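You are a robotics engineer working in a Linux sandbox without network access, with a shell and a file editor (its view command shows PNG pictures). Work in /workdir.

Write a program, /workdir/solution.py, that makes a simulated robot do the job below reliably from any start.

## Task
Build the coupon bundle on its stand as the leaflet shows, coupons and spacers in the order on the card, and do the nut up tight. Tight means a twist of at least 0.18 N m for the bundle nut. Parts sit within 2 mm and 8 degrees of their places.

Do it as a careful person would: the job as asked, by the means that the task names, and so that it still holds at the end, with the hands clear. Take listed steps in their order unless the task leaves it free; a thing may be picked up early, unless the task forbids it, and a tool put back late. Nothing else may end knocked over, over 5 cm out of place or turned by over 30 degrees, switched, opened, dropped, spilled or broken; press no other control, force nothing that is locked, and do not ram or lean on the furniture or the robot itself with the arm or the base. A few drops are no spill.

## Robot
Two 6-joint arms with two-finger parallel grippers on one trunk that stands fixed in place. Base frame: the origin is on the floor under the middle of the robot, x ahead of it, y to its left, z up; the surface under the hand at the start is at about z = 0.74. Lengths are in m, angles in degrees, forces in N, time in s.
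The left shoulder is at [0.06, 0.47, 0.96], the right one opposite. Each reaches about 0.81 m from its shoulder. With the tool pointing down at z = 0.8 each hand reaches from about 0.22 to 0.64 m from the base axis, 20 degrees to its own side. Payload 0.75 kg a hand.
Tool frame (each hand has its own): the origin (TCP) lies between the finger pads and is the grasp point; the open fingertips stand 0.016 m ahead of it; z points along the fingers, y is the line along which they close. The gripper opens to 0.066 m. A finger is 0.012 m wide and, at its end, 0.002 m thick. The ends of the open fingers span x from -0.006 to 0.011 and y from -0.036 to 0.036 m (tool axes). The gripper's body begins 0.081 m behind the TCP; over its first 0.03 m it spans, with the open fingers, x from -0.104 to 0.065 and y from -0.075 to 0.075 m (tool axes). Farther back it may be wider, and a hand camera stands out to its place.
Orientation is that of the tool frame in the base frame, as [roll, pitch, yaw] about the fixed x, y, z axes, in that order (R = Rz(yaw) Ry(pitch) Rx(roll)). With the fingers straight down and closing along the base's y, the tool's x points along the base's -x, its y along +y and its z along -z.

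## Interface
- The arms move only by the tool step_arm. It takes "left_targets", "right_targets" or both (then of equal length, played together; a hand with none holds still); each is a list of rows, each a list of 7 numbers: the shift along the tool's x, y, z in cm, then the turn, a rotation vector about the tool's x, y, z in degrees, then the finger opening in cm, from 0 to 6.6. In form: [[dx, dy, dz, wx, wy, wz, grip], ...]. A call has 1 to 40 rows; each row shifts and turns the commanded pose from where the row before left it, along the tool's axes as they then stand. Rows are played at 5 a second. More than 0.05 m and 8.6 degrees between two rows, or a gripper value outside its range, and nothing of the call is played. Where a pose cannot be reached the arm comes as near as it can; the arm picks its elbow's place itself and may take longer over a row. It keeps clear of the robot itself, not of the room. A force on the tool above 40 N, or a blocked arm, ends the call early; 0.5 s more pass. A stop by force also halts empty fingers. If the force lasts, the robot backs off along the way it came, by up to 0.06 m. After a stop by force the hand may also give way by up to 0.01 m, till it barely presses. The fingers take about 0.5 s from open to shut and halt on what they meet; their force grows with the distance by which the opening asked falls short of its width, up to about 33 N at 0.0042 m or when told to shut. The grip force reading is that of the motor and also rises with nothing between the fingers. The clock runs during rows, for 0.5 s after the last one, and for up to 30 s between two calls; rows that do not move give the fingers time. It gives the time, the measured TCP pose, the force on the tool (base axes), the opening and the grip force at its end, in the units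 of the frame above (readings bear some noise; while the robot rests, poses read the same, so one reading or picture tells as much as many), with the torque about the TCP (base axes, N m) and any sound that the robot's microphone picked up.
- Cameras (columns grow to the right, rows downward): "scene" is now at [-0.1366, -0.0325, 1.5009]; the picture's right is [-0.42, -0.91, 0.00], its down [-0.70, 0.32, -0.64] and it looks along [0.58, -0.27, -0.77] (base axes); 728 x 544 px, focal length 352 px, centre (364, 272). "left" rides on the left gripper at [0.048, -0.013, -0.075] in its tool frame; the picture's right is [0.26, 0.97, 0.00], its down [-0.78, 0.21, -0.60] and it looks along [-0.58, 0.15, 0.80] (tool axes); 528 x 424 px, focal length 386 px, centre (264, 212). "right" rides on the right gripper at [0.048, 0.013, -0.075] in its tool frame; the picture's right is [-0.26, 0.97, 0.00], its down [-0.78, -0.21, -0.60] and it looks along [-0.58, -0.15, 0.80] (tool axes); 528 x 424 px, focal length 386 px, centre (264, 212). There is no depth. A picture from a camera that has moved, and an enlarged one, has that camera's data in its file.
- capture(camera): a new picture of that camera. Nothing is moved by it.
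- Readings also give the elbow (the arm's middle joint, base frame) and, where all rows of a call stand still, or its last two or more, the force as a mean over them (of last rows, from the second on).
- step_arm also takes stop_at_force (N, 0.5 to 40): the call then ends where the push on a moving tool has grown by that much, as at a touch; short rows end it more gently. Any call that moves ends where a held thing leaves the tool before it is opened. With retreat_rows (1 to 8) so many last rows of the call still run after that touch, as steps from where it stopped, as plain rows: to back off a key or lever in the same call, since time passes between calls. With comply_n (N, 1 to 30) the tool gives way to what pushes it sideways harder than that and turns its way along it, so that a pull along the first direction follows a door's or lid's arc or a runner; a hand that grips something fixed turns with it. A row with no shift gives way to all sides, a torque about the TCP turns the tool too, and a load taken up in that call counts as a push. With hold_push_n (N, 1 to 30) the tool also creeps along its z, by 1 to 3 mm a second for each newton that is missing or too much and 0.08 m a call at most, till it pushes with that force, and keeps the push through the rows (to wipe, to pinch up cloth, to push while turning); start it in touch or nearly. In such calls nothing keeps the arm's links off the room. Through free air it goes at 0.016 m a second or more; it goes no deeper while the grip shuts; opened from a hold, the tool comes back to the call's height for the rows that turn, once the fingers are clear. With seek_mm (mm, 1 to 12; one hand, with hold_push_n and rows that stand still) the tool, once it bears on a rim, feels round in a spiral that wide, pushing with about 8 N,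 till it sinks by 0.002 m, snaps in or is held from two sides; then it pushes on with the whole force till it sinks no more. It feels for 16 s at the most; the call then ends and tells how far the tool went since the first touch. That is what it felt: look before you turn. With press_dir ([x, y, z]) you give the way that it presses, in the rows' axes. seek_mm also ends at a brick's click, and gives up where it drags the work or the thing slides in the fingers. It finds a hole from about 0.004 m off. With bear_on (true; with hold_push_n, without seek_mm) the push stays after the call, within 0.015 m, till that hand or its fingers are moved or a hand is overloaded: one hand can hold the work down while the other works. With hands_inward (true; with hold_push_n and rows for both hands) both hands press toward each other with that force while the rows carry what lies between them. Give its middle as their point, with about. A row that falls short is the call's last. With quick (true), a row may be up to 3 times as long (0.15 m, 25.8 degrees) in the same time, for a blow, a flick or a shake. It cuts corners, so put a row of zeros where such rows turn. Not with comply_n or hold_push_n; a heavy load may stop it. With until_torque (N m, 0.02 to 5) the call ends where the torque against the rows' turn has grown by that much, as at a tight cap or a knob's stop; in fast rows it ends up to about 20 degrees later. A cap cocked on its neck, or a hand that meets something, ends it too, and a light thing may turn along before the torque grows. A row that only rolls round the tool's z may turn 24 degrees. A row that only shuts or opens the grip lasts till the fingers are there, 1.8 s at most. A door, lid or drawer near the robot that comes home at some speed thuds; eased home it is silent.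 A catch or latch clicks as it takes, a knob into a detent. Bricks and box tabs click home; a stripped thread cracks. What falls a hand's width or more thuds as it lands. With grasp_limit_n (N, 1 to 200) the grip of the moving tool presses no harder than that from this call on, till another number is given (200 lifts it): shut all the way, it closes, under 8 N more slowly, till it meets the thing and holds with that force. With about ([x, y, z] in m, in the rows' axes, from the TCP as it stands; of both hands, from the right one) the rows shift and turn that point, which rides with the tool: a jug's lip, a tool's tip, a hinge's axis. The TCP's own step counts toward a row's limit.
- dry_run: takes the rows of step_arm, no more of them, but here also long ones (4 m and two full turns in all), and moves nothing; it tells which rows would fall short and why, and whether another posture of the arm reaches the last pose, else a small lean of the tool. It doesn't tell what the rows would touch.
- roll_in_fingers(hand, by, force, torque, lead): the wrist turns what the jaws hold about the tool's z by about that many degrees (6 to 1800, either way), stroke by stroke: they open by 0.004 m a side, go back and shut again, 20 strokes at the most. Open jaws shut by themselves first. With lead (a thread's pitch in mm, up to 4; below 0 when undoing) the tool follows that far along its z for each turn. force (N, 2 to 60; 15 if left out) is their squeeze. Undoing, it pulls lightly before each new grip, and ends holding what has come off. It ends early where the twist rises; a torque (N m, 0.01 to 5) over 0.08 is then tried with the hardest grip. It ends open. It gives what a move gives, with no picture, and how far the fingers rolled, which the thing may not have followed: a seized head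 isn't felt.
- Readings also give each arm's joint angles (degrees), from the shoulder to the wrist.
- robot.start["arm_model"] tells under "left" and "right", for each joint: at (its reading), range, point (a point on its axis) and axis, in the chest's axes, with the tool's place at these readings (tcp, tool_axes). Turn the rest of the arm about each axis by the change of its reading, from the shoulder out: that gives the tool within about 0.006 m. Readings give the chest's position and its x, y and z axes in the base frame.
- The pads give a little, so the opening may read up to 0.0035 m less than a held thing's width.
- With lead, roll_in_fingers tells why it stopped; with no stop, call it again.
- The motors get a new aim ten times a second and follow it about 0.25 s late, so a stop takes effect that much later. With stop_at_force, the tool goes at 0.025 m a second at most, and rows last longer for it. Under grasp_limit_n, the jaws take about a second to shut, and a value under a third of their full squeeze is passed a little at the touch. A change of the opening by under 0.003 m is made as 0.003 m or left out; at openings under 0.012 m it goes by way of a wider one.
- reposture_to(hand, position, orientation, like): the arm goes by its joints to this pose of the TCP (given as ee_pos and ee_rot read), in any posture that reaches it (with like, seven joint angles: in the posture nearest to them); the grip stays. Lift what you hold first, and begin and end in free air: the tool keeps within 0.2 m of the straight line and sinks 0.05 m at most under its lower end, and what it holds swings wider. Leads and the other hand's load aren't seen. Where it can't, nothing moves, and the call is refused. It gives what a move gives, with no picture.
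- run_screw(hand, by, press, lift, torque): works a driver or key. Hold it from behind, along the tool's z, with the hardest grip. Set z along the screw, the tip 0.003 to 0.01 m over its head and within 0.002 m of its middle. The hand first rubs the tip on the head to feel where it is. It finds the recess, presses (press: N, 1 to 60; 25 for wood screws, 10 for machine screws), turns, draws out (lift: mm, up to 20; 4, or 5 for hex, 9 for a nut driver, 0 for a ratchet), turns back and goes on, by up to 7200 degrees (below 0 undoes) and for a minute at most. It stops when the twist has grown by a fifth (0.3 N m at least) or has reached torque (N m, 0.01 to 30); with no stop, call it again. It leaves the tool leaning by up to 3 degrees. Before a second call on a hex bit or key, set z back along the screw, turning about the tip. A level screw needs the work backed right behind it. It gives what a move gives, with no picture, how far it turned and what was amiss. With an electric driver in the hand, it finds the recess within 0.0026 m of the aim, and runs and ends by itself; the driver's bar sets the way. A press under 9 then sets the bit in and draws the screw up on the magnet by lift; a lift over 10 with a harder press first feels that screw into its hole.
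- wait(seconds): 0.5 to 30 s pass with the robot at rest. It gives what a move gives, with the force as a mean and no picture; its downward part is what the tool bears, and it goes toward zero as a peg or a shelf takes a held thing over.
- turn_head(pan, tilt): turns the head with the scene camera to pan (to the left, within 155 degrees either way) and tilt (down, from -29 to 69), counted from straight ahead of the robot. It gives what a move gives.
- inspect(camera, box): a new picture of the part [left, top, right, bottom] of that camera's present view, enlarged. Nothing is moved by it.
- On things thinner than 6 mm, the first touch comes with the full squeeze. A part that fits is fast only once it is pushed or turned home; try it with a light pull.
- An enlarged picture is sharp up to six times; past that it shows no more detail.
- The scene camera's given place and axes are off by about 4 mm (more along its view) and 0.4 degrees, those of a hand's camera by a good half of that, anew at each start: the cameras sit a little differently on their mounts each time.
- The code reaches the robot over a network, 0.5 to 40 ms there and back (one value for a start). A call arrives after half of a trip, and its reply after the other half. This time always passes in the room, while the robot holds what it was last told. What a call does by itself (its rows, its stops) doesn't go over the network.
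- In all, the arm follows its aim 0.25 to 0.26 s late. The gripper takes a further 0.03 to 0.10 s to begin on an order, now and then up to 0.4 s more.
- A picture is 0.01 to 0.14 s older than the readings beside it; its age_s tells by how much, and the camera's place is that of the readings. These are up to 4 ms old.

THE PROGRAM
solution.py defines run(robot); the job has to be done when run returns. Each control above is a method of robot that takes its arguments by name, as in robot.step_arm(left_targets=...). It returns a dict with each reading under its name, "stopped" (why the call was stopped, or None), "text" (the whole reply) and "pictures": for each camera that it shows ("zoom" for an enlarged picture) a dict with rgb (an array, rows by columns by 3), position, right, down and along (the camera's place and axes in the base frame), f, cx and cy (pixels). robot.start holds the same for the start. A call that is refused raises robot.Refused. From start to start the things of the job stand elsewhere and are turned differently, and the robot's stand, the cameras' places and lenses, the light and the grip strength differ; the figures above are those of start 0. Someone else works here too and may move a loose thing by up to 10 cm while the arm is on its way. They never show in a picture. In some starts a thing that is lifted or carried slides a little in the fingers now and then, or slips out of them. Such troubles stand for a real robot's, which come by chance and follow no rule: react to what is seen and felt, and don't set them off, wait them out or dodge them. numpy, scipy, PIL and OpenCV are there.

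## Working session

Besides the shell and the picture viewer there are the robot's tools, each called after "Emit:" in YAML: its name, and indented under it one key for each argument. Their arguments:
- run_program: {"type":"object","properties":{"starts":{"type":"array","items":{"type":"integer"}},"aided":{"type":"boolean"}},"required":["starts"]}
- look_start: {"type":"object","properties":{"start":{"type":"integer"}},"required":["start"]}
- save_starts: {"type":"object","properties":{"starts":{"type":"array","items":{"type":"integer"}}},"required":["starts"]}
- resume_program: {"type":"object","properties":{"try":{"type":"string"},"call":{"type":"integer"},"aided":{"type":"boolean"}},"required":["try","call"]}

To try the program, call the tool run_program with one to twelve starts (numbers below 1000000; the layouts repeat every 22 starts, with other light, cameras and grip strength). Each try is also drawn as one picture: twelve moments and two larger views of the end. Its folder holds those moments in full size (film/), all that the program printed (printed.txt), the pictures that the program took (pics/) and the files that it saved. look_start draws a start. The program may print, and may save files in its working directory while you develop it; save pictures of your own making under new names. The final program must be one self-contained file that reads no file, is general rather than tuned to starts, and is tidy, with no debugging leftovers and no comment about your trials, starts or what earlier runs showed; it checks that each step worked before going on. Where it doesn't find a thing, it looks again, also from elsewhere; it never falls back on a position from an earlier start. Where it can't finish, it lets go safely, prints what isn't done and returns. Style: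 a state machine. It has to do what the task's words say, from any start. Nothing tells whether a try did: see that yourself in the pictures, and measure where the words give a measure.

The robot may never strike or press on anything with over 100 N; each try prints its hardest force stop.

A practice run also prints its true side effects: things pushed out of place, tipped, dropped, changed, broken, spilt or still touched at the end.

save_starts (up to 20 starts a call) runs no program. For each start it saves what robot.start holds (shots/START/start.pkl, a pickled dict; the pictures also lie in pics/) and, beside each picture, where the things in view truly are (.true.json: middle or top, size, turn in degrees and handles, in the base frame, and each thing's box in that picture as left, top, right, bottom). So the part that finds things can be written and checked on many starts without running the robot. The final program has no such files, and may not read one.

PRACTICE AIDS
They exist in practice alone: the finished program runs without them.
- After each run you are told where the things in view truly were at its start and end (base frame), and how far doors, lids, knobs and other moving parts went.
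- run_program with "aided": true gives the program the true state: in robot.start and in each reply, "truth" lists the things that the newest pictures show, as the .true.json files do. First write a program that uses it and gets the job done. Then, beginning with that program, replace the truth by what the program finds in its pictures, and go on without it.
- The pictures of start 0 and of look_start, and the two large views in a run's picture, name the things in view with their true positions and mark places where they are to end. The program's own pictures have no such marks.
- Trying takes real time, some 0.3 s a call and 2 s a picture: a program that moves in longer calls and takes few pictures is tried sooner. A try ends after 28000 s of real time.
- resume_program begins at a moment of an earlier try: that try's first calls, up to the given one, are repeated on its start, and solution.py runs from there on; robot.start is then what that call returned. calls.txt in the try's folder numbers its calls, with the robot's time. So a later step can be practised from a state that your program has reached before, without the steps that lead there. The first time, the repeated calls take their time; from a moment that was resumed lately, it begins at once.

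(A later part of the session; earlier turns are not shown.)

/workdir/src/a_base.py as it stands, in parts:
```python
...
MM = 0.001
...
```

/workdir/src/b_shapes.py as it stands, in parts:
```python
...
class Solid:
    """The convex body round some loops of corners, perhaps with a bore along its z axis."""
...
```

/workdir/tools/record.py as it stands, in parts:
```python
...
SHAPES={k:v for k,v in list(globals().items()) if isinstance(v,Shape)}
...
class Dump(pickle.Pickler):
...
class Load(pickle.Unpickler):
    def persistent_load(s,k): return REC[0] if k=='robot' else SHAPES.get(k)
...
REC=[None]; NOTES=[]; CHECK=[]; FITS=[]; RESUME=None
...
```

```bash
cd /workdir && cat tools/record.py tools/build.py tools/rec.py tools/replay.py tools/dev.py
```

```text
import pickle, traceback, time, sys, io, base64, zlib
np.set_printoptions(suppress=True, linewidth=200, precision=2)
SHAPES={k:v for k,v in list(globals().items()) if isinstance(v,Shape)}
NAMES={id(v):k for k,v in SHAPES.items()}
class Recorder:
    def __init__(s, robot): s.r=robot; s.start=robot.start; s.Refused=robot.Refused; s.log=[]; s.t=robot.start.get('time',0); s.pics=0
    def __getattr__(s, name):
        def call(**kw):
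            try: r=getattr(s.r,name)(**kw)
            except s.r.Refused as e:
                s.log.append((name,kw,str(e))); raise
            s.t=r.get('time',s.t); s.pics+=len(r.get('pictures',{}))
            s.log.append((name,kw,{**r,'pictures':{c:{k:v for k,v in p.items() if k!='rgb'} for c,p in r.get('pictures',{}).items()}})); return r
        return call
class Dump(pickle.Pickler):
    def persistent_id(s,o):
        if id(o) in NAMES: return NAMES[id(o)]
        if isinstance(o,Recorder): return 'robot'
        if isinstance(o,np.ndarray) and o.ndim==3 and o.shape[0]>200: return 'image'
class Load(pickle.Unpickler):
    def persistent_load(s,k): return REC[0] if k=='robot' else SHAPES.get(k)
    def find_class(s,m,n): return globals()[n] if n in ('Arm','Link','Lead','Chain','View','Layout','Planner','Thing','Grasp','Setback','Shape','Solid') else super().find_class(m,n)
REC=[None]; NOTES=[]; CHECK=[]; FITS=[]; RESUME=None
def note(*w): NOTES.append(f'{REC[0].t:6.1f} #{len(REC[0].log)} '+' '.join(str(x) for x in w))
mmdeg=lambda d:(np.asarray(d)*np.repeat([1000,57.3],3)).round(1)
_locate=locate
def locate(view,shape,guesses,*a,**k):
    f=_locate(view,shape,guesses,*a,**k); fr=sys._getframe(1); by=fr.f_code.co_name+'<'+fr.f_back.f_code.co_name
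    g=min(guesses,key=lambda g:norm(mmdeg(difference(f.pose,g))))
    if 'self' in fr.f_locals and not isinstance(fr.f_locals['self'],Overview):
        note('   fit',by,NAMES.get(id(shape),'bundle'),round(f.score,2),f.count,mmdeg(difference(f.pose,g)))
        FITS.append(dict(t=REC[0].t,call=len(REC[0].log),by=by,shape=shape,guesses=guesses[:1] if len(guesses)>4 else guesses,args=a,pose=f.pose,score=f.score,camera=view.camera,blockers=list(view.blockers)))
    return f
_settle=Arm.settle
def settle(s,goal,tol,point=(0,0,0),tries=5):
    n=len(REC[0].log); ok=_settle(s,goal,tol,point,tries); note('   settle',s.side,ok,len(REC[0].log)-n,((apply(s.pose,point)-apply(goal,point))*1000).round(1)); return ok
Arm.settle=settle
_fingers=Arm.set_fingers
def set_fingers(s,o):
    _fingers(s,o)
    if abs(s.width-s.opening)>.002: note('   fingers',s.side,round(o*1000,1),round(s.width*1000,1))
Arm.set_fingers=set_fingers
_hh=Job.held_height
def held_height(s):
    h=_hh(s); note('   height',mmdeg(difference(s.arm.pose@s.held,s.layout.stand))); return h
Job.held_height=held_height
def watch(name):
    f=getattr(Job,name)
    def state(s):
        try:
            b=io.BytesIO(); Dump(b).dump(s.__dict__); CHECK.append((len(REC[0].log),name,b.getvalue()))
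        except Exception as e: note('nodump',repr(e))
        extra=''
        if name in('examine',): g=s.grasp; extra=f'{s.part.name} {g.arm.side} {s.part.pose[:3,3].round(3).tolist()} lean {-np.degrees(np.arcsin(g.grip[2,0])):.0f} cost {g.cost:.1f} '+('relay' if g.goal is not None else '')
        note(name,extra)
        try: r=f(s)
        except Setback as e: note('SETBACK',e); print(f'{REC[0].t:.0f} {name}: {str(e)[:110]}'); raise
        if name=='survey': note('   ',len(s.layout.parts),'parts',[p.name for p in s.layout.parts if p.doubtful],'stand',s.layout.stand[:2,3].round(3).tolist(),round(yaw_of(s.layout.stand)),'bias',s.bias*1000)
        if name in('fetch_stand','meet_stand'): note('   stand',s.layout.stand[:2,3].round(3).tolist(),round(yaw_of(s.layout.stand)),*[np.degrees(a.offsets).round(1) for a in s.arms])
        return r
    setattr(Job,name,state)
_names=list(Job.__dict__)
for _n in _names[_names.index('prepare'):]:
    if callable(Job.__dict__[_n]) and _n not in('free_hands',) and Job.__dict__[_n].__code__.co_argcount==1: watch(_n)
def run(robot):
    REC[0]=rec=Recorder(robot); t0=time.process_time(); t1=time.time(); job=None
    try:
        if RESUME:
            job=Job.__new__(Job); job.__dict__.update(Load(io.BytesIO(zlib.decompress(base64.b64decode(RESUME[1])))).load()); job.prepare=getattr(job,RESUME[0])
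            for k,v in EXTRA.items(): job.__dict__.setdefault(k,v)
        else: job=Job(rec)
        job.run()
    except Exception: print(traceback.format_exc()[-900:])
    print('stack',job and len(job.layout.stack),'cpu',round(time.process_time()-t0),'wall',round(time.time()-t1))
    open('notes.txt','w').write('\n'.join(NOTES)+'\n')
    pickle.dump((rec.start,rec.log),open('rec.pkl','wb')); pickle.dump(CHECK,open('check.pkl','wb'))
    with open('fits.pkl','wb') as f: Dump(f).dump(FITS)
EXTRA={}
import sys,glob
src=''.join(open(f).read() for f in sorted(glob.glob('/workdir/src/[a-y]_*.py')))
for extra in sys.argv[1:]: src+='\n\n'+open(f'/workdir/tools/{extra}.py').read()
compile(src,'solution.py','exec'); open('/workdir/solution.py','w').write(src); print(len(src.splitlines()),'lines')
exec(open('/workdir/tools/dev.py').read())
def loadrec(run):
    start,log=pickle.load(open(f'/workdir/runs/{run}/rec.pkl','rb'))
    fs=iter([f for f in sorted(glob.glob(f'/workdir/runs/{run}/pics/*.png'),key=lambda f:int(os.path.basename(f).split('_')[0])) if not os.path.basename(f).startswith('000')])
    for name,kw,r in log:
        if isinstance(r,dict):
            for c,p in r['pictures'].items(): p['file']=next(fs)
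    return start,log
if __name__=='__main__' and len(sys.argv)>3 and sys.argv[0].endswith('rec.py'):
    start,log=loadrec(sys.argv[1])
    for i,(name,kw,r) in enumerate(log):
        if isinstance(r,str): print(i,name,r); continue
        if 'time' in r and float(sys.argv[2])<=r['time']<=float(sys.argv[3]):
            h='left' if 'left_targets' in kw or kw.get('hand')=='left' else 'right'
            if h+'_ee_pos' in r: print(i+1,r['time'],name,h[0],len(kw.get(h+'_targets',[])),r[h+'_ee_pos'],r[h+'_ee_rot'],'F',r[h+'_contact_force'],'M',r[h+'_moment'],r[h+'_gripper_width'],r[h+'_grasp_force'],r['stopped'] or '',[l for l in r['text'].split('\n') if not l.startswith(('left_','right_','time','chest','head','truth'))] if len(sys.argv)>4 else '')
            else: print(i+1,r['time'],name,[p['file'].split('/')[-1] for p in r['pictures'].values()])
"""replay.py RUN t0 t1 [filter] : replays a recorded try through the code in the run's folder (or src) and draws the fits"""
import sys,os,io,contextlib
exec(open('/workdir/tools/rec.py').read().split("if __name__")[0])
class End(BaseException): pass
class Replay:
    class Refused(Exception): pass
    def __init__(s,run): s.start,s.log=loadrec(run); s.i=0; s.t=0
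    def __getattr__(s,name):
        def call(**kw):
            if s.i>=len(s.log) or s.t>s.t1: raise End
            n,k,r=s.log[s.i]; s.i+=1
            if n!=name: print('MISMATCH',s.i,n,name); raise End
            if isinstance(r,str): raise s.Refused(r)
            s.t=r.get('time',s.t)
            return {**r,'pictures':{c:{**p,'rgb':np.array(Image.open(p['file']).convert('RGB'))} for c,p in r['pictures'].items()}}
        return call
def fits_of(run,t1=1e9,verbose=False):
    cache=f'/workdir/runs/{run}/fits.pkl'
    G={'__name__':'sol'}; code=[f for f in(f'/workdir/runs/{run}/solution.py','/workdir/solution.py') if os.path.exists(f)][0]
    exec(compile(open(code).read(),code,'exec'),G); rp=Replay(run); rp.t1=t1; F=[]; old=G['locate']
    def locate(view,shape,guesses,*a,**k):
        f=old(view,shape,guesses,*a,**k); view.edge_maps=None
        fr=sys._getframe(1); F.append(dict(t=rp.t,view=view,shape=shape,guess=guesses[0],fit=f,by=fr.f_code.co_name+'<'+fr.f_back.f_code.co_name,args=a)); return f
    G['locate']=locate; job=G['Job'](rp)
    with contextlib.redirect_stdout(sys.stdout if verbose else io.StringIO()):
        try: job.run()
        except End: pass
        except Exception as e: print('EXC',repr(e),file=sys.stderr)
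    return F,job,G
if __name__=='__main__':
    F,job,G=fits_of(sys.argv[1],float(sys.argv[3])); key=sys.argv[4] if len(sys.argv)>4 else ''
    F=[f for f in F if float(sys.argv[2])<=f['t']<=float(sys.argv[3]) and any(k in f['by'] for k in key.split(','))][:20]
    sc=0.75 if len(F)>9 else 1
    show([overlay(f['view'],[(f['shape'],f['fit'].pose)],sc*528/f['view'].size[0],f"{f['t']} {f['by']} {f['fit'].score:.2f}") for f in F],4 if len(F)>9 else 3)
import sys,glob,pickle,json,time,os
sys.path.insert(0,'/workdir/tools')
for f in sorted(glob.glob('/workdir/src/[a-y]_*.py')): exec(compile(open(f).read(),f,'exec'))
from mont import mont
from PIL import Image
np.set_printoptions(suppress=True,linewidth=200,precision=3)
def loadpic(path):
    d=json.load(open(path[:-4]+'.json')); d['rgb']=np.array(Image.open(path).convert('RGB')); return d
def runpics(run):
    log=[l for l in pickle.load(open(f'/workdir/runs/{run}/log.pkl','rb')) if l['pics']]
    fs=[f for f in sorted(glob.glob(f'/workdir/runs/{run}/pics/*.png')) if not os.path.basename(f).startswith('000')]
    assert len(fs)==len(log),(len(fs),len(log))
    for f,l in zip(fs,log): l['file']=f
    return log
def readpose(st,h): return pose(Rotation.from_euler('xyz',st[h+'_ee_rot'],degrees=True).as_matrix(),st[h+'_ee_pos'])
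def overlay(view,items,scale=1,text='',crop=None,gamma=0.8):
    im=(255*(view.rgb/255.)**gamma).astype(np.uint8)
    im=cv2.resize(im,None,fx=scale,fy=scale,interpolation=cv2.INTER_CUBIC if scale>=1 else cv2.INTER_AREA).copy()
    for shape,fr in items:
        P,U,N=view.edges(shape,fr)
        if len(U)==0: continue
        o,c=view.match(U,N,1.5)
        for u,k in zip(U,c*(abs(o)<0.8)):
            cv2.circle(im,tuple(np.round(((u+0.5)*scale-0.5)*16).astype(int)),12,(0,255,0) if k>0.5 else (255,0,0),-1,cv2.LINE_AA,4)
    if crop is not None:
        u,v,r=[int(c*scale) for c in crop]; im=cv2.copyMakeBorder(im,r,r,r,r,cv2.BORDER_CONSTANT)[max(v,0):max(v,0)+2*r,max(u,0):max(u,0)+2*r].copy()
    for i,t in enumerate(text.split('\n')): cv2.putText(im,t,(3,12+13*i),0,0.42,(255,255,0))
    return im
def show(ims,cols,name='a'): Image.fromarray(mont(ims,cols)).save(f'/workdir/view/{name}.png')
```

```bash
cd /workdir && python3 tools/build.py record
```

```text
1663 lines
```

Emit:
run_program:
  starts: [7,17,21]
  aided: true

```text
start 7: the program crashed; ended at 227 s after 219 calls; force stops 0; side effects: none; picture: runs/018_start7/film.png
truly, at the start (base frame, m): coupon stand middle [0.335, 0.129, 0.798], turned -30.0 degrees; end plate middle [0.616, 0.242, 0.756], turned 10.0 degrees; plastic spacer middle [0.396, -0.171, 0.744], turned 21.0 degrees; copper coupon middle [0.53, 0.271, 0.756], turned 11.0 degrees; brass spacer middle [0.435, -0.091, 0.744], turned -150.0 degrees; bronze coupon middle [0.592, 0.372, 0.756], turned 13.0 degrees; brass spacer middle [0.458, 0.148, 0.744], turned 63.0 degrees; brass coupon middle [0.521, 0.314, 0.756], turned 10.0 degrees; plastic spacer middle [0.553, 0.025, 0.744], turned 46.0 degrees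; blued steel coupon middle [0.608, 0.286, 0.756], turned 12.0 degrees; steel spacer middle [0.445, -0.261, 0.744], turned 156.0 degrees; cast iron coupon middle [0.538, 0.227, 0.756], turned 9.0 degrees; steel spacer middle [0.589, -0.05, 0.744], turned 170.0 degrees; aluminium coupon middle [0.6, 0.329, 0.756], turned 11.0 degrees; end plate middle [0.513, 0.357, 0.756], turned 12.0 degrees; bundle nut middle [0.397, -0.232, 0.747], turned -70.0 degrees
truly, at the end (base frame, m): coupon stand middle [0.293, 0.0, 0.798], turned -90.0 degrees; end plate middle [0.293, 0.0, 0.76], turned 90.0 degrees; copper coupon middle [0.53, 0.271, 0.756], turned 11.0 degrees; brass spacer middle [0.435, -0.091, 0.744], turned -150.0 degrees; bronze coupon middle [0.592, 0.372, 0.756], turned 13.0 degrees; brass spacer middle [0.458, 0.148, 0.744], turned 63.0 degrees; brass coupon middle [0.521, 0.314, 0.756], turned 10.0 degrees; blued steel coupon middle [0.608, 0.286, 0.756], turned 12.0 degrees; cast iron coupon middle [0.538, 0.227, 0.756], turned 9.0 degrees; aluminium coupon middle [0.6, 0.329, 0.756], turned 11.0 degrees; end plate middle [0.513, 0.357, 0.756], turned 12.0 degrees; bundle nut middle [0.397, -0.232, 0.747], turned -70.0 degrees
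38 fetch_stand: the left arm stopped: stopped in row 9 (left hand): the held thing left the tool; the commanded pose is now th
204 check: the white spacer is not in its place on the stand
209 survey: the stand is not found
212 survey: the stand is not found
214 survey: the stand is not found
216 survey: the stand is not found
219 survey: the stand is not found
221 survey: the stand is not found
223 survey: the stand is not found
225 survey: the stand is not found
Not done: the stand is not found. Not on the stand: white spacer, orange coupon, gold spacer, brown coupon, gold spacer, gold coupon, white spacer, blue coupon, grey spacer, black coupon, grey spacer, silver coupon, white spacer, red end plate. The nut is not tight.
stack 1 cpu 39 wall 338
Traceback (most recent call last):
  File "solution.py", line 1662, in run
    with open('fits.pkl','wb') as f: Dump(f).dump(FITS)
                                     ~~~~~~~~~~~~^^^^^^
_pickle.PicklingError: Can't pickle <class '<run_path>.Shape'>: import of module '<run_path>' failed

start 17: the program crashed; ended at 34 s after 30 calls; force stops 0; side effects: cb stand is still touched; picture: runs/018_start17/film.png
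truly, at the start (base frame, m): coupon stand middle [0.585, -0.042, 0.798], turned -140.0 degrees; end plate middle [0.545, 0.157, 0.756], turned -17.0 degrees; plastic spacer middle [0.341, 0.007, 0.744], turned 150.0 degrees; copper coupon middle [0.48, 0.222, 0.756], turned -16.0 degrees; brass spacer middle [0.629, 0.067, 0.744], turned -21.0 degrees; bronze coupon middle [0.581, 0.284, 0.756], turned -14.0 degrees; brass spacer middle [0.593, -0.305, 0.744], turned -151.0 degrees; brass coupon middle [0.492, 0.264, 0.756], turned -17.0 degrees; plastic spacer middle [0.429, -0.065, 0.744], turned -166.0 degrees; blued steel coupon middle [0.557, 0.2, 0.756], turned -15.0 degrees; steel spacer middle [0.513, -0.326, 0.744], turned -155.0 degrees; cast iron coupon middle [0.468, 0.179, 0.756], turned -18.0 degrees; steel spacer middle [0.599, -0.126, 0.744], turned 143.0 degrees; aluminium coupon middle [0.569, 0.242, 0.756], turned -16.0 degrees; plastic spacer middle [0.47, -0.036, 0.744], turned -7.0 degrees; end plate middle [0.504, 0.306, 0.756], turned -15.0 degrees
truly, at the end (base frame, m): coupon stand middle [0.586, -0.043, 0.828], turned -140.0 degrees; end plate middle [0.545, 0.157, 0.756], turned -17.0 degrees; plastic spacer middle [0.341, 0.007, 0.744], turned 150.0 degrees; copper coupon middle [0.48, 0.222, 0.756], turned -16.0 degrees; brass spacer middle [0.629, 0.067, 0.744], turned -21.0 degrees; bronze coupon middle [0.581, 0.284, 0.756], turned -14.0 degrees; brass coupon middle [0.492, 0.264, 0.756], turned -17.0 degrees; blued steel coupon middle [0.557, 0.2, 0.756], turned -15.0 degrees; cast iron coupon middle [0.468, 0.179, 0.756], turned -18.0 degrees; steel spacer middle [0.599, -0.126, 0.744], turned 143.0 degrees; aluminium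 coupon middle [0.569, 0.242, 0.756], turned -16.0 degrees; end plate middle [0.504, 0.306, 0.756], turned -15.0 degrees; bundle nut middle [0.645, -0.247, 0.747], turned 31.0 degrees; leaflet middle [0.799, -0.079, 0.873], turned -93.0 degrees; spacer board middle [0.51, -0.2, 0.743], turned -90.0 degrees; ribbed board middle [0.524, 0.232, 0.747], turned -106.0 degrees
Traceback (most recent call last):
  File "solution.py", line 1657, in run
    job.run()
    ~~~~~~~^^
  File "solution.py", line 1175, in run
    state = state()
  File "solution.py", line 1641, in state
    try: r=f(s)
           ~^^^
  File "solution.py", line 1407, in fetch_stand
    self.carry_stand(self.grasp.goal)
    ~~~~~~~~~~~~~~~~^^^^^^^^^^^^^^^^^
  File "solution.py", line 1234, in carry_stand
    arm.trace(arm.arc(arm.pose, arm.raised(tool, CARRY_HEIGHT)), 0.09)
              ~~~~~~~^^^^^^^^^^^^^^^^^^^^^^^^^^^^^^^^^^^^^^^^^^
  File "solution.py", line 879, in arc
    for share in np.linspace(0, 1, int(np.abs(last - first).max() / 0.15) + 2):
                                              ~~~~~^~~~~~~
TypeError: unsupported operand type(s) for -: 'float' and 'NoneType'

stack 0 cpu 8 wall 49
Traceback (most recent call last):
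  File "solution.py", line 1662, in run
    with open('fits.pkl','wb') as f: Dump(f).dump(FITS)
                                     ~~~~~~~~~~~~^^^^^^
_pickle.PicklingError: Can't pickle <class '<run_path>.Shape'>: import of module '<run_path>' failed

start 21: the program crashed; ended at 211 s after 195 calls; force stops 0; side effects: none; picture: runs/018_start21/film.png
truly, at the start (base frame, m): coupon stand middle [0.48, 0.004, 0.798], turned 96.0 degrees; end plate middle [0.474, 0.099, 0.756], turned -10.0 degrees; plastic spacer middle [0.336, -0.08, 0.744], turned -95.0 degrees; copper coupon middle [0.402, 0.155, 0.756], turned -9.0 degrees; brass spacer middle [0.374, -0.041, 0.744], turned -171.0 degrees; bronze coupon middle [0.495, 0.229, 0.756], turned -7.0 degrees; brass spacer middle [0.324, -0.176, 0.744], turned -48.0 degrees; brass coupon middle [0.409, 0.198, 0.756], turned -10.0 degrees; plastic spacer middle [0.585, -0.242, 0.75], turned -113.0 degrees; blued steel coupon middle [0.481, 0.142, 0.756], turned -8.0 degrees; cast iron coupon middle [0.395, 0.112, 0.756], turned -11.0 degrees; steel spacer middle [0.323, 0.006, 0.744], turned 4.0 degrees; aluminium coupon middle [0.488, 0.186, 0.756], turned -9.0 degrees; plastic spacer middle [0.583, -0.071, 0.744], turned -146.0 degrees; end plate middle [0.416, 0.242, 0.756], turned -8.0 degrees; bundle nut middle [0.593, 0.02, 0.747], turned 24.0 degrees
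truly, at the end (base frame, m): coupon stand middle [0.271, -0.042, 0.798], turned -90.0 degrees; end plate middle [0.271, -0.042, 0.76], turned 90.0 degrees; copper coupon middle [0.402, 0.155, 0.756], turned -9.0 degrees; bronze coupon middle [0.495, 0.229, 0.756], turned -7.0 degrees; brass coupon middle [0.409, 0.198, 0.756], turned -10.0 degrees; blued steel coupon middle [0.481, 0.142, 0.756], turned -8.0 degrees; cast iron coupon middle [0.395, 0.112, 0.756], turned -11.0 degrees; aluminium coupon middle [0.488, 0.186, 0.756], turned -9.0 degrees; end plate middle [0.416, 0.242, 0.756], turned -8.0 degrees; bundle nut middle [0.593, 0.02, 0.747], turned 24.0 degrees
187 check: the white spacer is not in its place on the stand
193 survey: the stand is not found
195 survey: the stand is not found
197 survey: the stand is not found
199 survey: the stand is not found
202 survey: the stand is not found
204 survey: the stand is not found
206 survey: the stand is not found
208 survey: the stand is not found
Not done: the stand is not found. Not on the stand: white spacer, orange coupon, gold spacer, brown coupon, gold spacer, gold coupon, white spacer, blue coupon, grey spacer, black coupon, grey spacer, silver coupon, white spacer, red end plate. The nut is not tight.
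stack 1 cpu 37 wall 301
Traceback (most recent call last):
  File "solution.py", line 1662, in run
    with open('fits.pkl','wb') as f: Dump(f).dump(FITS)
                                     ~~~~~~~~~~~~^^^^^^
_pickle.PicklingError: Can't pickle <class '<run_path>.Shape'>: import of module '<run_path>' failed
```

```bash
cd /workdir && cat runs/018_start7/notes.txt | cut -c1-170; ls runs/018_start7; head -5 runs/018_start7/calls.txt
```

```text
   0.0 #0 nodump PicklingError("Can't pickle <class '<run_path>.Link'>: import of module '<run_path>' failed")
   0.0 #0 prepare 
   0.0 #1    fit calibrate_camera<prepare bundle 0.71 389 [ 0.7  0.3 -0.5  0.3  0.2  0.2]
   0.0 #2    fit calibrate_camera<prepare bundle 0.71 380 [-0.4 -0.   1.1 -0.3  0.1 -0.1]
   0.0 #2 nodump PicklingError("Can't pickle <class '<run_path>.Link'>: import of module '<run_path>' failed")
   0.0 #2 read_order 
   9.2 #9 nodump PicklingError("Can't pickle <class '<run_path>.Link'>: import of module '<run_path>' failed")
   9.2 #9 survey 
  10.3 #19     16 parts [] stand [0.336, 0.127] -30 bias [0. 0.]
  10.3 #19 nodump PicklingError("Can't pickle <class '<run_path>.Link'>: import of module '<run_path>' failed")
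  10.3 #19 fetch_stand 
  18.0 #21    fit find_stand<sight_stand bundle 0.78 570 [ 1.3 -0.6  2.7 -0.9 -0.6  1.3]
  22.0 #23    fit find_stand<sight_stand bundle 0.74 570 [-0.8  1.2  0.3  0.2 -0.  -0.2]
  25.3 #25    fit find_stand<sight_stand bundle 0.69 565 [-0.7  0.5  0.3  0.3  0.1  0. ]
  34.4 #29    settle left True 1 [ 0.8  0.6 -1. ]
  35.5 #30    fingers left 0 5.1
  37.6 #31 SETBACK the left arm stopped: stopped in row 9 (left hand): the held thing left the tool; the commanded pose is now the measured one
  37.6 #31 nodump PicklingError("Can't pickle <class '<run_path>.Link'>: import of module '<run_path>' failed")
  37.6 #31 recover 
  38.7 #32 nodump PicklingError("Can't pickle <class '<run_path>.Link'>: import of module '<run_path>' failed")
  38.7 #32 survey 
  43.9 #44     16 parts [] stand [0.344, 0.117] -30 bias [-2.96  2.87]
  43.9 #44 nodump PicklingError("Can't pickle <class '<run_path>.Link'>: import of module '<run_path>' failed")
  43.9 #44 fetch_stand 
  51.6 #46    fit find_stand<sight_stand bundle 0.81 570 [-0.2 -0.6  0.2 -0.2 -0.2 -0.1]
  55.5 #48    fit find_stand<sight_stand bundle 0.74 568 [ 0.2  1.  -0.2  0.2 -0.  -0.2]
  59.0 #50    fit find_stand<sight_stand bundle 0.7 561 [-0.   0.7  0.1  0.2 -0.  -0. ]
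  67.2 #53    settle left True 0 [-0.4 -0.8 -0.2]
  68.3 #54    fingers left 0 5.1
  70.7 #55    height [ 12.4 -15.3  41.6  -0.4  -0.3   0.1]
  70.7 #55    height [ 12.4 -15.3  41.6  -0.4  -0.3   0.1]
  83.9 #62    stand [0.291, 0.0] -90 [-0.   0.   0.2  0.   0.5 -1.3] [0. 0. 0. 0. 0. 0.]
  83.9 #62 nodump PicklingError("Can't pickle <class '<run_path>.Link'>: import of module '<run_path>' failed")
  83.9 #62 fetch_stand 
  83.9 #62    stand [0.291, 0.0] -90 [-0.   0.   0.2  0.   0.5 -1.3] [0. 0. 0. 0. 0. 0.]
  83.9 #62 nodump PicklingError("Can't pickle <class '<run_path>.Link'>: import of module '<run_path>' failed")
  83.9 #62 meet_stand 
  86.2 #64    fit find_stand<sight_stand bundle 0.81 525 [-0.4 -0.2  0.3 -0.2 -0.1  0.1]
  90.3 #66    fit find_stand<sight_stand bundle 0.78 605 [ 0.5  0.4  0.1  0.1 -0.1  0. ]
  99.1 #69    fit find_stand<sight_stand bundle 0.7 529 [ 4.9 -3.2 -0.5 -0.6 -0.5  0.1]
 103.2 #71    fit find_stand<sight_stand bundle 0.79 549 [-1.4  1.7  0.3  0.1  0.3  0. ]
 106.8 #73    fit find_stand<sight_stand bundle 0.74 530 [-0.9  0.1  0.1  0.1  0.2 -0. ]
 113.9 #75    fit find_stand<sight_stand bundle 0.74 607 [ 2.  -0.9  0.5 -0.5 -0.3 -0.1]
 118.2 #77    fit find_stand<sight_stand bundle 0.76 606 [ 1.4  1.3 -0.5  0.1 -0.4  0. ]
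 118.2 #77    stand [0.293, 0.002] -89 [-0.   0.1  0.2  0.   0.5 -1.3] [ 0.  -0.   0.1  0.7 -0.7 -0.9]
 118.2 #77 nodump PicklingError("Can't pickle <class '<run_path>.Link'>: import of module '<run_path>' failed")
 118.2 #77 survey 
 123.4 #88     16 parts [] stand [0.293, 0.002] -89 bias [-0.84  5.08]
 123.4 #88 nodump PicklingError("Can't pickle <class '<run_path>.Link'>: import of module '<run_path>' failed")
 123.4 #88 choose 
 123.4 #88 nodump PicklingError("Can't pickle <class '<run_path>.Link'>: import of module '<run_path>' failed")
 123.4 #88 examine red end plate left [0.617, 0.244, 0.754] lean 30 cost 3.6 
 131.4 #90    fit find_part<examine END_PLATE 0.91 304 [-2.7 -1.  -0.6 -0.1 -0.2  0.1]
 131.4 #90 nodump PicklingError("Can't pickle <class '<run_path>.Link'>: import of module '<run_path>' failed")
 131.4 #90 pick 
 134.4 #92    settle left True 1 [ 0.1 -1.  -2.4]
 137.6 #95    settle left True 2 [ 0.5  1.1 -0.2]
 138.8 #96    fingers left 50.0 56.7
 140.5 #97 nodump PicklingError("Can't pickle <class '<run_path>.Link'>: import of module '<run_path>' failed")
 140.5 #97 align 
 145.3 #100    fit find_held<align END_PLATE 0.89 266 [ 0.9 -0.1 -0.5  0.1  0.3  0.2]
 145.3 #101    fit find_stand<align bundle 0.82 264 [-2.3 -2.2  0.9 -0.2 -0.1 -0.9]
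 145.3 #101 nodump PicklingError("Can't pickle <class '<run_path>.Link'>: import of module '<run_path>' failed")
 145.3 #101 thread 
 150.6 #105    settle left True 2 [-0. -0.  2.]
 152.5 #106    height [ -0.8  -0.3 107.5  -0.1   0.2   0.1]
 152.5 #106 nodump PicklingError("Can't pickle <class '<run_path>.Link'>: import of module '<run_path>' failed")
 152.5 #106 lower 
 161.2 #110 nodump PicklingError("Can't pickle <class '<run_path>.Link'>: import of module '<run_path>' failed")
 161.2 #110 check 
 163.0 #112    fit find_stand<check bundle 0.78 744 [ 1.2 -0.  -0.8  0.  -0.4  0.1]
 163.0 #112    fit check<state END_PLATE 0.95 270 [-0.7 -0.2  0.9 -0.   0.5 -0.7]
 163.0 #112 nodump PicklingError("Can't pickle <class '<run_path>.Link'>: import of module '<run_path>' failed")
 163.0 #112 choose 
 163.0 #112 nodump PicklingError("Can't pickle <class '<run_path>.Link'>: import of module '<run_path>' failed")
 163.0 #112 examine white spacer right [0.392, -0.171, 0.74] lean 14 cost 1.7 
 171.4 #115    fit find_part<examine SPACER 0.67 352 [ 4.2  1.8 -0.9  0.2 -0.7 -2.8]
 171.4 #115 nodump PicklingError("Can't pickle <class '<run_path>.Link'>: import of module '<run_path>' failed")
 171.4 #115 pick 
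 173.5 #116    settle right True 0 [-0.1  1.5  0.4]
 175.2 #117    settle right True 0 [0.8 1.6 0.1]
 176.3 #118    fingers right 7.0 13.2
 178.3 #119 nodump PicklingError("Can't pickle <class '<run_path>.Link'>: import of module '<run_path>' failed")
 178.3 #119 align 
 181.8 #122    fit find_held<align SPACER 0.67 259 [-0.1 -0.1 -0.1  0.4 -0.3 -0.3]
 181.8 #123    fit find_stand<align bundle 0.76 317 [ 2.5  0.6 -0.4 -0.3 -0.1  0.8]
 181.8 #123 nodump PicklingError("Can't pickle <class '<run_path>.Link'>: import of module '<run_path>' failed")
 181.8 #123 thread 
 186.5 #126    settle right True 1 [-0.1  0.7  0.5]
 188.3 #127    height [ -0.   -0.4 106.5  -0.   -0.1  -0.3]
 188.3 #127 nodump PicklingError("Can't pickle <class '<run_path>.Link'>: import of module '<run_path>' failed")
 188.3 #127 lower 
 195.7 #131 nodump PicklingError("Can't pickle <class '<run_path>.Link'>: import of module '<run_path>' failed")
 195.7 #131 check 
 197.7 #133    fit find_stand<check bundle 0.73 824 [ 0.8 -0.  -0.5 -0.2 -0.3 -0. ]
 197.7 #133    fit check<state SPACER 0.73 278 [-2.3  0.3  2.5  0.3  0.2  0.8]
 200.7 #135    fit find_stand<check bundle 0.7 815 [ 1.2  1.2 -0.3  0.1 -0.5 -0.1]
 200.7 #135    fit check<state SPACER 0.74 272 [-1.9 -1.2  2.   0.8  0.1 -0.8]
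 203.9 #137    fit find_stand<check bundle 0.71 749 [ 0.1  1.3 -0.8  0.2 -0.3 -0. ]
 203.9 #137    fit check<state SPACER 0.76 278 [ 0.  -2.6  3.7  0.8  0.8  0.3]
 203.9 #137 SETBACK the white spacer is not in its place on the stand
 203.9 #137 nodump PicklingError("Can't pickle <class '<run_path>.Link'>: import of module '<run_path>' failed")
 203.9 #137 recover 
 203.9 #137 nodump PicklingError("Can't pickle <class '<run_path>.Link'>: import of module '<run_path>' failed")
 203.9 #137 survey 
 209.4 #148 SETBACK the stand is not found
 209.4 #148 nodump PicklingError("Can't pickle <class '<run_path>.Link'>: import of module '<run_path>' failed")
 209.4 #148 recover 
 209.4 #148 nodump PicklingError("Can't pickle <class '<run_path>.Link'>: import of module '<run_path>' failed")
 209.4 #148 survey 
 211.6 #158 SETBACK the stand is not found
 211.6 #158 nodump PicklingError("Can't pickle <class '<run_path>.Link'>: import of module '<run_path>' failed")
 211.6 #158 recover 
 211.6 #158 nodump PicklingError("Can't pickle <class '<run_path>.Link'>: import of module '<run_path>' failed")
 211.6 #158 survey 
 213.9 #168 SETBACK the stand is not found
 213.9 #168 nodump PicklingError("Can't pickle <class '<run_path>.Link'>: import of module '<run_path>' failed")
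 213.9 #168 recover 
 213.9 #168 nodump PicklingError("Can't pickle <class '<run_path>.Link'>: import of module '<run_path>' failed")
 213.9 #168 survey 
 216.3 #178 SETBACK the stand is not found
 216.3 #178 nodump PicklingError("Can't pickle <class '<run_path>.Link'>: import of module '<run_path>' failed")
 216.3 #178 recover 
 216.3 #178 nodump PicklingError("Can't pickle <class '<run_path>.Link'>: import of module '<run_path>' failed")
 216.3 #178 survey 
 218.6 #188 SETBACK the stand is not found
 218.6 #188 nodump PicklingError("Can't pickle <class '<run_path>.Link'>: import of module '<run_path>' failed")
 218.6 #188 recover 
 218.6 #188 nodump PicklingError("Can't pickle <class '<run_path>.Link'>: import of module '<run_path>' failed")
 218.6 #188 survey 
 220.8 #198 SETBACK the stand is not found
 220.8 #198 nodump PicklingError("Can't pickle <class '<run_path>.Link'>: import of module '<run_path>' failed")
 220.8 #198 recover 
 220.8 #198 nodump PicklingError("Can't pickle <class '<run_path>.Link'>: import of module '<run_path>' failed")
 220.8 #198 survey 
 223.0 #208 SETBACK the stand is not found
 223.0 #208 nodump PicklingError("Can't pickle <class '<run_path>.Link'>: import of module '<run_path>' failed")
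 223.0 #208 recover 
 223.0 #208 nodump PicklingError("Can't pickle <class '<run_path>.Link'>: import of module '<run_path>' failed")
 223.0 #208 survey 
 225.2 #218 SETBACK the stand is not found
 225.2 #218 nodump PicklingError("Can't pickle <class '<run_path>.Link'>: import of module '<run_path>' failed")
 225.2 #218 give_up 
calls.txt
check.pkl
film
film.png
fits.pkl
notes.txt
pics
printed.txt
rec.pkl
solution.py
1 0.1 s capture
2 0.3 s capture
3 1.3 s reposture_to
4 3.4 s step_arm
5 4.2 s reposture_to
```

View /workdir/runs/018_start7/film.png

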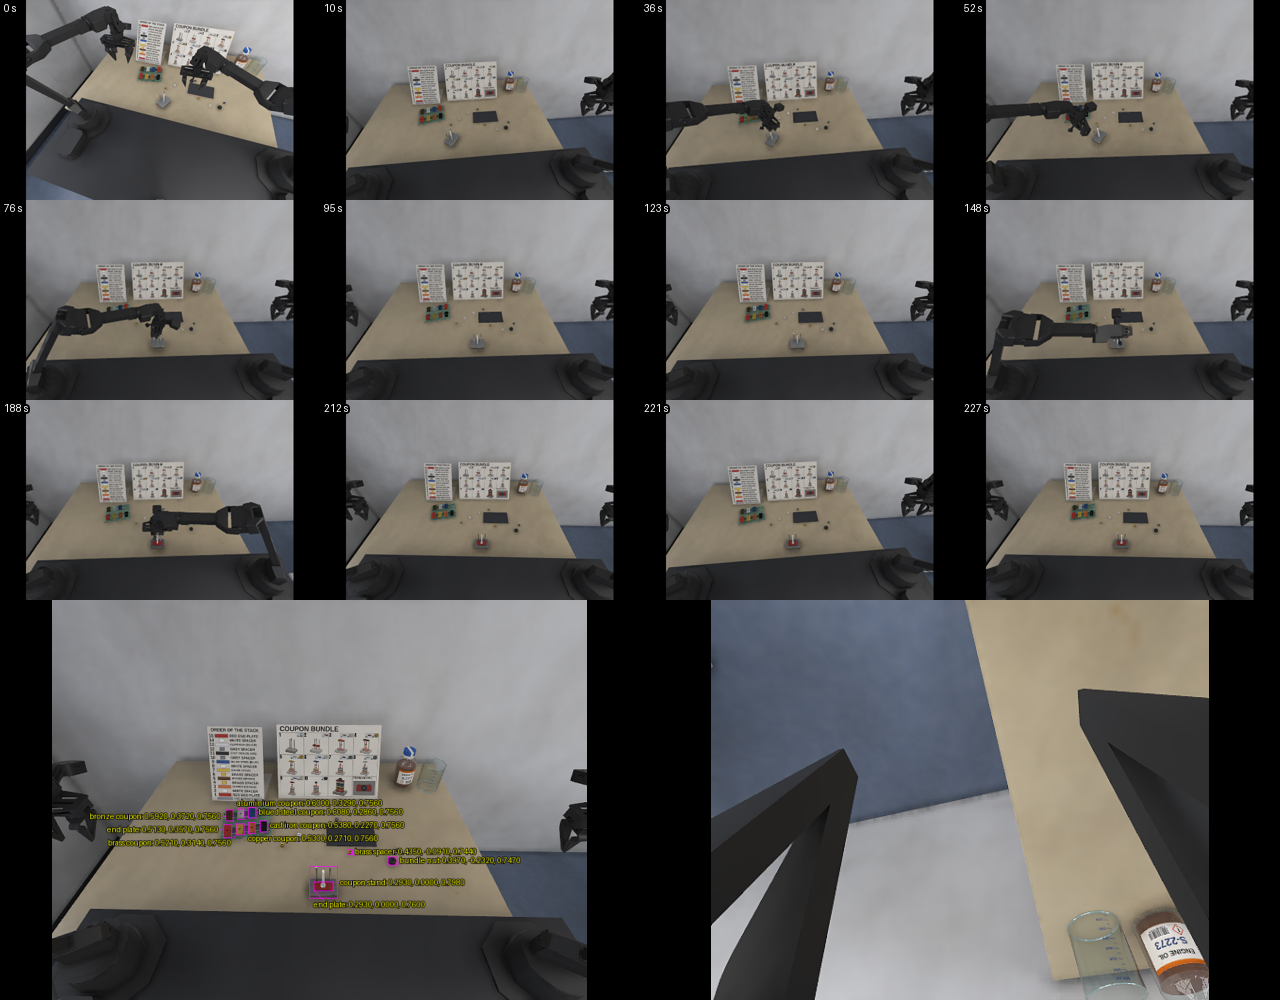

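```bash
cd /workdir && python3 - <<'E'
s=open('tools/record.py').read()
s=s.replace("""        if isinstance(o,Recorder): return 'robot'
""","""        if isinstance(o,Recorder): return 'robot'
        if isinstance(o,type) and globals().get(o.__name__) is o and o.__name__ in OURS: return 'class '+o.__name__
""")
s=s.replace("""    def persistent_load(s,k): return REC[0] if k=='robot' else SHAPES.get(k)
    def find_class(s,m,n): return globals()[n] if n in ('Arm','Link','Lead','Chain','View','Layout','Planner','Thing','Grasp','Setback','Shape','Solid') else super().find_class(m,n)
""","""    def persistent_load(s,k): return REC[0] if k=='robot' else globals()[k[6:]] if k.startswith('class ') else SHAPES.get(k)
OURS=('Arm','Link','Lead','Chain','View','Layout','Planner','Thing','Grasp','Setback','Shape','Solid')
""")
s=s.replace("""    def persistent_id(s,o):
""","""    def reducer_override(s,o):
        if isinstance(o,Shape): return Shape,(o.solids,o.spacing/MM,o.rims,o.holes)
        if isinstance(o,Solid): return _solid,(o.corners,o.bore)
        return NotImplemented
    def persistent_id(s,o):
        if o is _solid: return 'class _solid'
""")
s=s.replace("class Dump(","def _solid(c,b): return Solid(c,bore=b/MM)\nclass Dump(")
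open('tools/record.py','w').write(s)
E
python3 tools/rec.py 018_start7 30 42 v; python3 tools/rec.py 018_start7 66 84 v; grep -v nodump runs/018_start21/notes.txt | cut -c1-150 | head -90
```

```text
26 30.4 step_arm l 18 [0.3286, 0.1363, 0.9138] [179.9, 0.8, 136.1] F [1.6, -1.9, -0.8] M [0.02, 0.0, 0.04] 0.0659 0.2  ["left joints allow a turn about the tool's z of: [180.0, -160.0]"]
27 32.2 step_arm l 6 [0.337, 0.1254, 0.8808] [179.9, 0.7, 136.0] F [-1.6, 1.9, -0.6] M [0.05, -0.02, 0.01] 0.0259 0.1  ["left joints allow a turn about the tool's z of: [180.0, -160.0]"]
28 33.5 step_arm l 4 [0.3382, 0.1238, 0.8602] [-179.8, 0.5, 136.1] F [0.2, -0.1, 1.1] M [0.03, -0.01, 0.05] 0.0259 0.0  ["left joints allow a turn about the tool's z of: [180.0, -160.0]"]
29 34.4 step_arm l 2 [0.3381, 0.1258, 0.8593] [179.9, 0.6, 135.9] F [1.5, -2.4, -1.0] M [0.02, -0.02, 0.0] 0.0259 0.1  ["left joints allow a turn about the tool's z of: [180.0, -160.0]"]
30 35.5 step_arm l 2 [0.3372, 0.1252, 0.8594] [-180.0, 0.9, 135.9] F [1.4, -3.5, 1.4] M [0.04, 0.11, 0.0] 0.0051 33.5  ["left joints allow a turn about the tool's z of: [180.0, -160.0]"]
31 37.6 step_arm l 9 [0.3508, 0.1079, 0.9076] [-179.7, 1.9, 135.9] F [-0.1, 0.5, -1.5] M [-0.03, 0.0, -0.01] 0.0 25.2 stopped in row 9 (left hand): the held thing left the tool; the commanded pose is now the measured one ["left joints allow a turn about the tool's z of: [180.0, -160.0]", 'stopped in row 9 (left hand): the held thing left the tool; the commanded pose is now the measured one']
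32 38.7 step_arm l 2 [0.3508, 0.1078, 0.9078] [-179.7, 1.9, 135.9] F [0.2, 0.6, 0.5] M [0.0, -0.01, -0.02] 0.0159 0.1  ["left joints allow a turn about the tool's z of: [180.0, -160.0]"]
33 39.4 reposture_to l 0 [0.3511, 0.1063, 0.9098] [-179.5, 2.2, 136.0] F [-0.9, 0.1, -1.1] M [0.05, 0.0, 0.04] 0.0159 0.1  []
53 67.2 step_arm l 4 [0.3474, 0.1115, 0.8601] [-180.0, 0.6, 135.9] F [0.2, 0.3, -0.1] M [0.01, 0.04, -0.02] 0.0257 0.0  ["left joints allow a turn about the tool's z of: [180.0, -160.0]"]
54 68.3 step_arm l 2 [0.3478, 0.1122, 0.8598] [180.0, 0.6, 136.0] F [0.2, -0.7, 5.2] M [0.03, 0.11, -0.03] 0.0051 33.2  ["left joints allow a turn about the tool's z of: [180.0, -160.0]"]
55 70.7 step_arm l 9 [0.3595, 0.0979, 0.9015] [-179.9, 1.1, 136.1] F [-1.1, 1.1, -7.0] M [-0.03, -0.04, -0.01] 0.0051 32.4  ["left joints allow a turn about the tool's z of: [180.0, -160.0]"]
56 73.6 step_arm l 12 [0.2944, -0.0174, 0.9076] [178.9, 1.8, 76.2] F [-2.1, 3.3, -6.0] M [0.03, 0.04, 0.03] 0.0051 32.7  ["left joints allow a turn about the tool's z of: [130.0, -210.0]"]
57 76.0 step_arm l 9 [0.2902, -0.0056, 0.8687] [179.3, 0.7, 76.3] F [1.1, -1.7, -5.7] M [0.03, 0.03, -0.05] 0.0051 32.8  ["left joints allow a turn about the tool's z of: [130.0, -210.0]"]
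58 77.9 step_arm l 7 [0.2909, -0.0064, 0.8641] [179.2, 0.7, 76.3] F [-0.5, 0.5, -6.1] M [-0.01, 0.01, -0.05] 0.0051 33.7  ["left joints allow a turn about the tool's z of: [130.0, -210.0]"]
59 79.2 step_arm l 4 [0.2911, -0.0059, 0.8599] [179.3, 0.3, 76.2] F [0.0, -1.1, 6.0] M [-0.02, 0.11, 0.01] 0.0051 33.2  ["left joints allow a turn about the tool's z of: [130.0, -210.0]"]
60 81.0 step_arm l 2 [0.2906, -0.006, 0.8599] [179.5, 0.4, 76.3] F [-1.1, 0.3, 0.2] M [0.0, -0.01, 0.03] 0.0262 0.0  ["left joints allow a turn about the tool's z of: [130.0, -210.0]"]
61 82.7 step_arm l 6 [0.2916, -0.0074, 0.896] [179.5, 0.3, 76.2] F [0.4, -0.1, -1.0] M [-0.02, 0.01, 0.0] 0.0262 0.1  ["left joints allow a turn about the tool's z of: [130.0, -210.0]"]
62 83.9 step_arm l 2 [0.2923, -0.0089, 0.8993] [179.0, 0.8, 76.1] F [1.0, -2.8, -1.2] M [0.06, 0.02, 0.06] 0.0659 0.1  ["left joints allow a turn about the tool's z of: [130.0, -210.0]"]
   0.0 #0 prepare 
   0.0 #1    fit calibrate_camera<prepare bundle 0.72 357 [ 1.4 -1.6 -0.6  0.3  0.1  0.3]
   0.0 #2    fit calibrate_camera<prepare bundle 0.76 373 [-0.1 -2.9  0.5 -0.2 -0.2 -0.2]
   0.0 #2 read_order 
   9.4 #9 survey 
  10.4 #19     16 parts [] stand [0.479, 0.002] 96 bias [0. 0.]
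  10.4 #19 fetch_stand 
  19.7 #21    fit find_stand<sight_stand bundle 0.63 593 [ 6.6  8.9  2.7 -1.4  0.5 -1.8]
  22.4 #23    fit find_stand<sight_stand bundle 0.67 628 [0.3 2.1 0.5 0.6 0.4 0.3]
  25.6 #25    fit find_stand<sight_stand bundle 0.68 616 [-0.7  0.5 -0.3  0.1  0.  -0. ]
  32.4 #28    settle right True 0 [-0.2 -0.2  0.1]
  33.5 #29    fingers right 0 5.1
  35.8 #30    height [ 4.2  6.  44.7 -0.   0.4 -0.3]
  35.8 #30    height [ 4.2  6.  44.7 -0.   0.4 -0.3]
  51.3 #37    stand [0.261, -0.037] -91 [0. 0. 0. 0. 0. 0.] [-0.7 -0.2  0.4  3.1  1.3  0.7]
  51.3 #37 fetch_stand 
  51.3 #37    stand [0.261, -0.037] -91 [0. 0. 0. 0. 0. 0.] [-0.7 -0.2  0.4  3.1  1.3  0.7]
  51.3 #37 meet_stand 
  56.3 #39    fit find_stand<sight_stand bundle 0.71 524 [ 1.2 -0.1  1.6  0.4 -0.1  0.8]
  60.4 #41    fit find_stand<sight_stand bundle 0.74 540 [-0.5  0.2  0.4  0.3  0.1 -0. ]
  63.9 #43    fit find_stand<sight_stand bundle 0.75 536 [-0.8  0.7  0.6  0.3  0.1  0. ]
  71.0 #45    fit find_stand<sight_stand bundle 0.72 609 [ 0.7 -0.6  1.4  0.  -0.1 -0.1]
  79.8 #48    fit find_stand<sight_stand bundle 0.74 532 [ 14.4 -10.8   0.8  -0.6  -1.9   0.5]
  83.7 #50    fit find_stand<sight_stand bundle 0.74 601 [-1.5  1.5  0.5 -0.  -0.6  0.1]
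  87.2 #52    fit find_stand<sight_stand bundle 0.76 460 [-0.5  0.1  0.7  0.3  0.1  0.1]
  94.1 #54    fit find_stand<sight_stand bundle 0.81 592 [-0.  -1.1  0.8 -0.2 -0.2  0.1]
  98.2 #56    fit find_stand<sight_stand bundle 0.73 625 [ 2.2 -0.6  0.1 -0.3 -0.5  0. ]
  98.2 #56    stand [0.262, -0.045] -91 [-0.1 -0.3  0.2  1.9  1.2 -2.6] [-0.7 -0.3  0.6  3.1  1.1  0.4]
  98.2 #56 survey 
 103.6 #67     16 parts [] stand [0.262, -0.045] -91 bias [-6.76 -0.81]
 103.6 #67 choose 
 103.6 #67 examine red end plate left [0.465, 0.096, 0.754] lean 10 cost 1.0 
 112.7 #69    fit find_part<examine END_PLATE 0.87 323 [ 1.5 -2.   0.7 -0.3 -0.4 -0.3]
 112.7 #69 pick 
 114.7 #70    settle left True 0 [ 0.9 -0.1 -2. ]
 118.0 #73    settle left True 2 [0.2 0.5 0.9]
 119.1 #74    fingers left 50.0 56.8
 120.8 #75 align 
 125.0 #77    fit find_held<align END_PLATE 0.73 283 [ 1.3 -0.  -0.7 -0.3  0.5 -0. ]
 125.0 #78    fit find_stand<align bundle 0.76 269 [-0.4  0.7  0.3  0.2 -0.  -0. ]
 125.0 #78 thread 
 128.6 #80    settle left True 0 [ 0.7 -0.1 -0.6]
 130.3 #81    height [ -0.5  -0.4 107.9  -0.1   0.1  -0.2]
 130.3 #81 lower 
 139.2 #85 check 
 141.0 #87    fit find_stand<check bundle 0.77 745 [ 1.1 -0.5 -1.1  0.2 -0.3 -0.1]
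 141.0 #87    fit check<state END_PLATE 0.9 270 [-0.5 -0.3  0.6 -0.1  0.3 -0.1]
 141.0 #87 choose 
 141.0 #87 examine white spacer right [0.328, -0.086, 0.74] lean 14 cost 2.3 
 150.5 #90    fit find_part<examine SPACER 0.73 354 [-1.4 10.  -0.5  0.9  0.1  1.3]
 150.5 #90 pick 
 153.3 #92    settle right True 1 [ 1.5 -0.1 -1. ]
 154.7 #93    settle right True 0 [-0.2 -1.8 -0.6]
 156.3 #94    fingers right 7.0 13.3
 159.4 #95 align 
 163.8 #97    fit find_held<align SPACER 0.7 134 [-0.7 -0.1  0.4  0.1 -1.  -0.3]
 163.8 #98    fit find_stand<align bundle 0.74 292 [-0.2  6.4  1.  -0.1  0.2  1.2]
 163.8 #98 thread 
 169.0 #102    settle right True 2 [-0.7 -0.1 -0.5]
 170.7 #103    height [ -0.7   0.3 108.1   0.2   0.1   0.3]
 170.7 #103 lower 
 178.9 #107 check 
 180.7 #109    fit find_stand<check bundle 0.7 827 [-0.1  0.7 -0.7  0.1  0.1  0.1]
 180.7 #109    fit check<state SPACER 0.79 281 [-2.5 -0.1  2.6 -0.5  0.1 -0. ]
 183.7 #111    fit find_stand<check bundle 0.67 823 [ 0.2  1.3 -0.7  0.2  0.   0.1]
 183.7 #111    fit check<state SPACER 0.73 277 [-2.  -1.4  2.   0.9 -0.5 -0.8]
 187.2 #113    fit find_stand<check bundle 0.61 748 [-0.3  0.5 -0.7  0.4  0.   0.1]
 187.2 #113    fit check<state SPACER 0.79 279 [-0.3 -2.4  3.2  0.2  0.5  0.9]
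 187.2 #113 SETBACK the white spacer is not in its place on the stand
 187.2 #113 recover 
 187.2 #113 survey 
 192.6 #124 SETBACK the stand is not found
 192.6 #124 recover 
 192.6 #124 survey 
 194.9 #134 SETBACK the stand is not found
 194.9 #134 recover 
 194.9 #134 survey 
 197.2 #144 SETBACK the stand is not found
 197.2 #144 recover 
 197.2 #144 survey 
 199.4 #154 SETBACK the stand is not found
 199.4 #154 recover 
 199.4 #154 survey 
 201.5 #164 SETBACK the stand is not found
 201.5 #164 recover 
 201.5 #164 survey 
 203.8 #174 SETBACK the stand is not found
 203.8 #174 recover 
 203.8 #174 survey 
 206.0 #184 SETBACK the stand is not found
```

```bash
cd /workdir && python3 tools/rec.py 018_start7 160 205 | grep -E "inspect|capture"; ls runs/018_start7/pics | head -80 | tr '\n' ' '
```

```text
000_left.json 000_left.png 000_right.json 000_right.png 000_scene.json 000_scene.png 001_left.json 001_left.png 002_right.json 002_right.png 009_scene.json 009_scene.png 010_zoom.json 010_zoom.png 012_scene.json 012_scene.png 013_zoom.json 013_zoom.png 014_zoom.json 014_zoom.png 015_zoom.json 015_zoom.png 016_zoom.json 016_zoom.png 017_zoom.json 017_zoom.png 018_zoom.json 018_zoom.png 019_zoom.json 019_zoom.png 020_zoom.json 020_zoom.png 023_zoom.json 023_zoom.png 025_zoom.json 025_zoom.png 028_zoom.json 028_zoom.png 042_scene.json 042_scene.png 043_zoom.json 043_zoom.png 044_zoom.json 044_zoom.png 045_zoom.json 045_zoom.png 046_zoom.json 046_zoom.png 047_zoom.json 047_zoom.png 048_zoom.json 048_zoom.png 049_zoom.json 049_zoom.png 050_zoom.json 050_zoom.png 053_zoom.json 053_zoom.png 055_zoom.json 055_zoom.png 058_zoom.json 058_zoom.png 077_zoom.json 077_zoom.png 079_zoom.json 079_zoom.png 083_zoom.json 083_zoom.png 086_zoom.json 086_zoom.png 088_zoom.json 088_zoom.png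 091_zoom.json 091_zoom.png 093_zoom.json 093_zoom.png 097_scene.json 097_scene.png 098_zoom.json 098_zoom.png 
```

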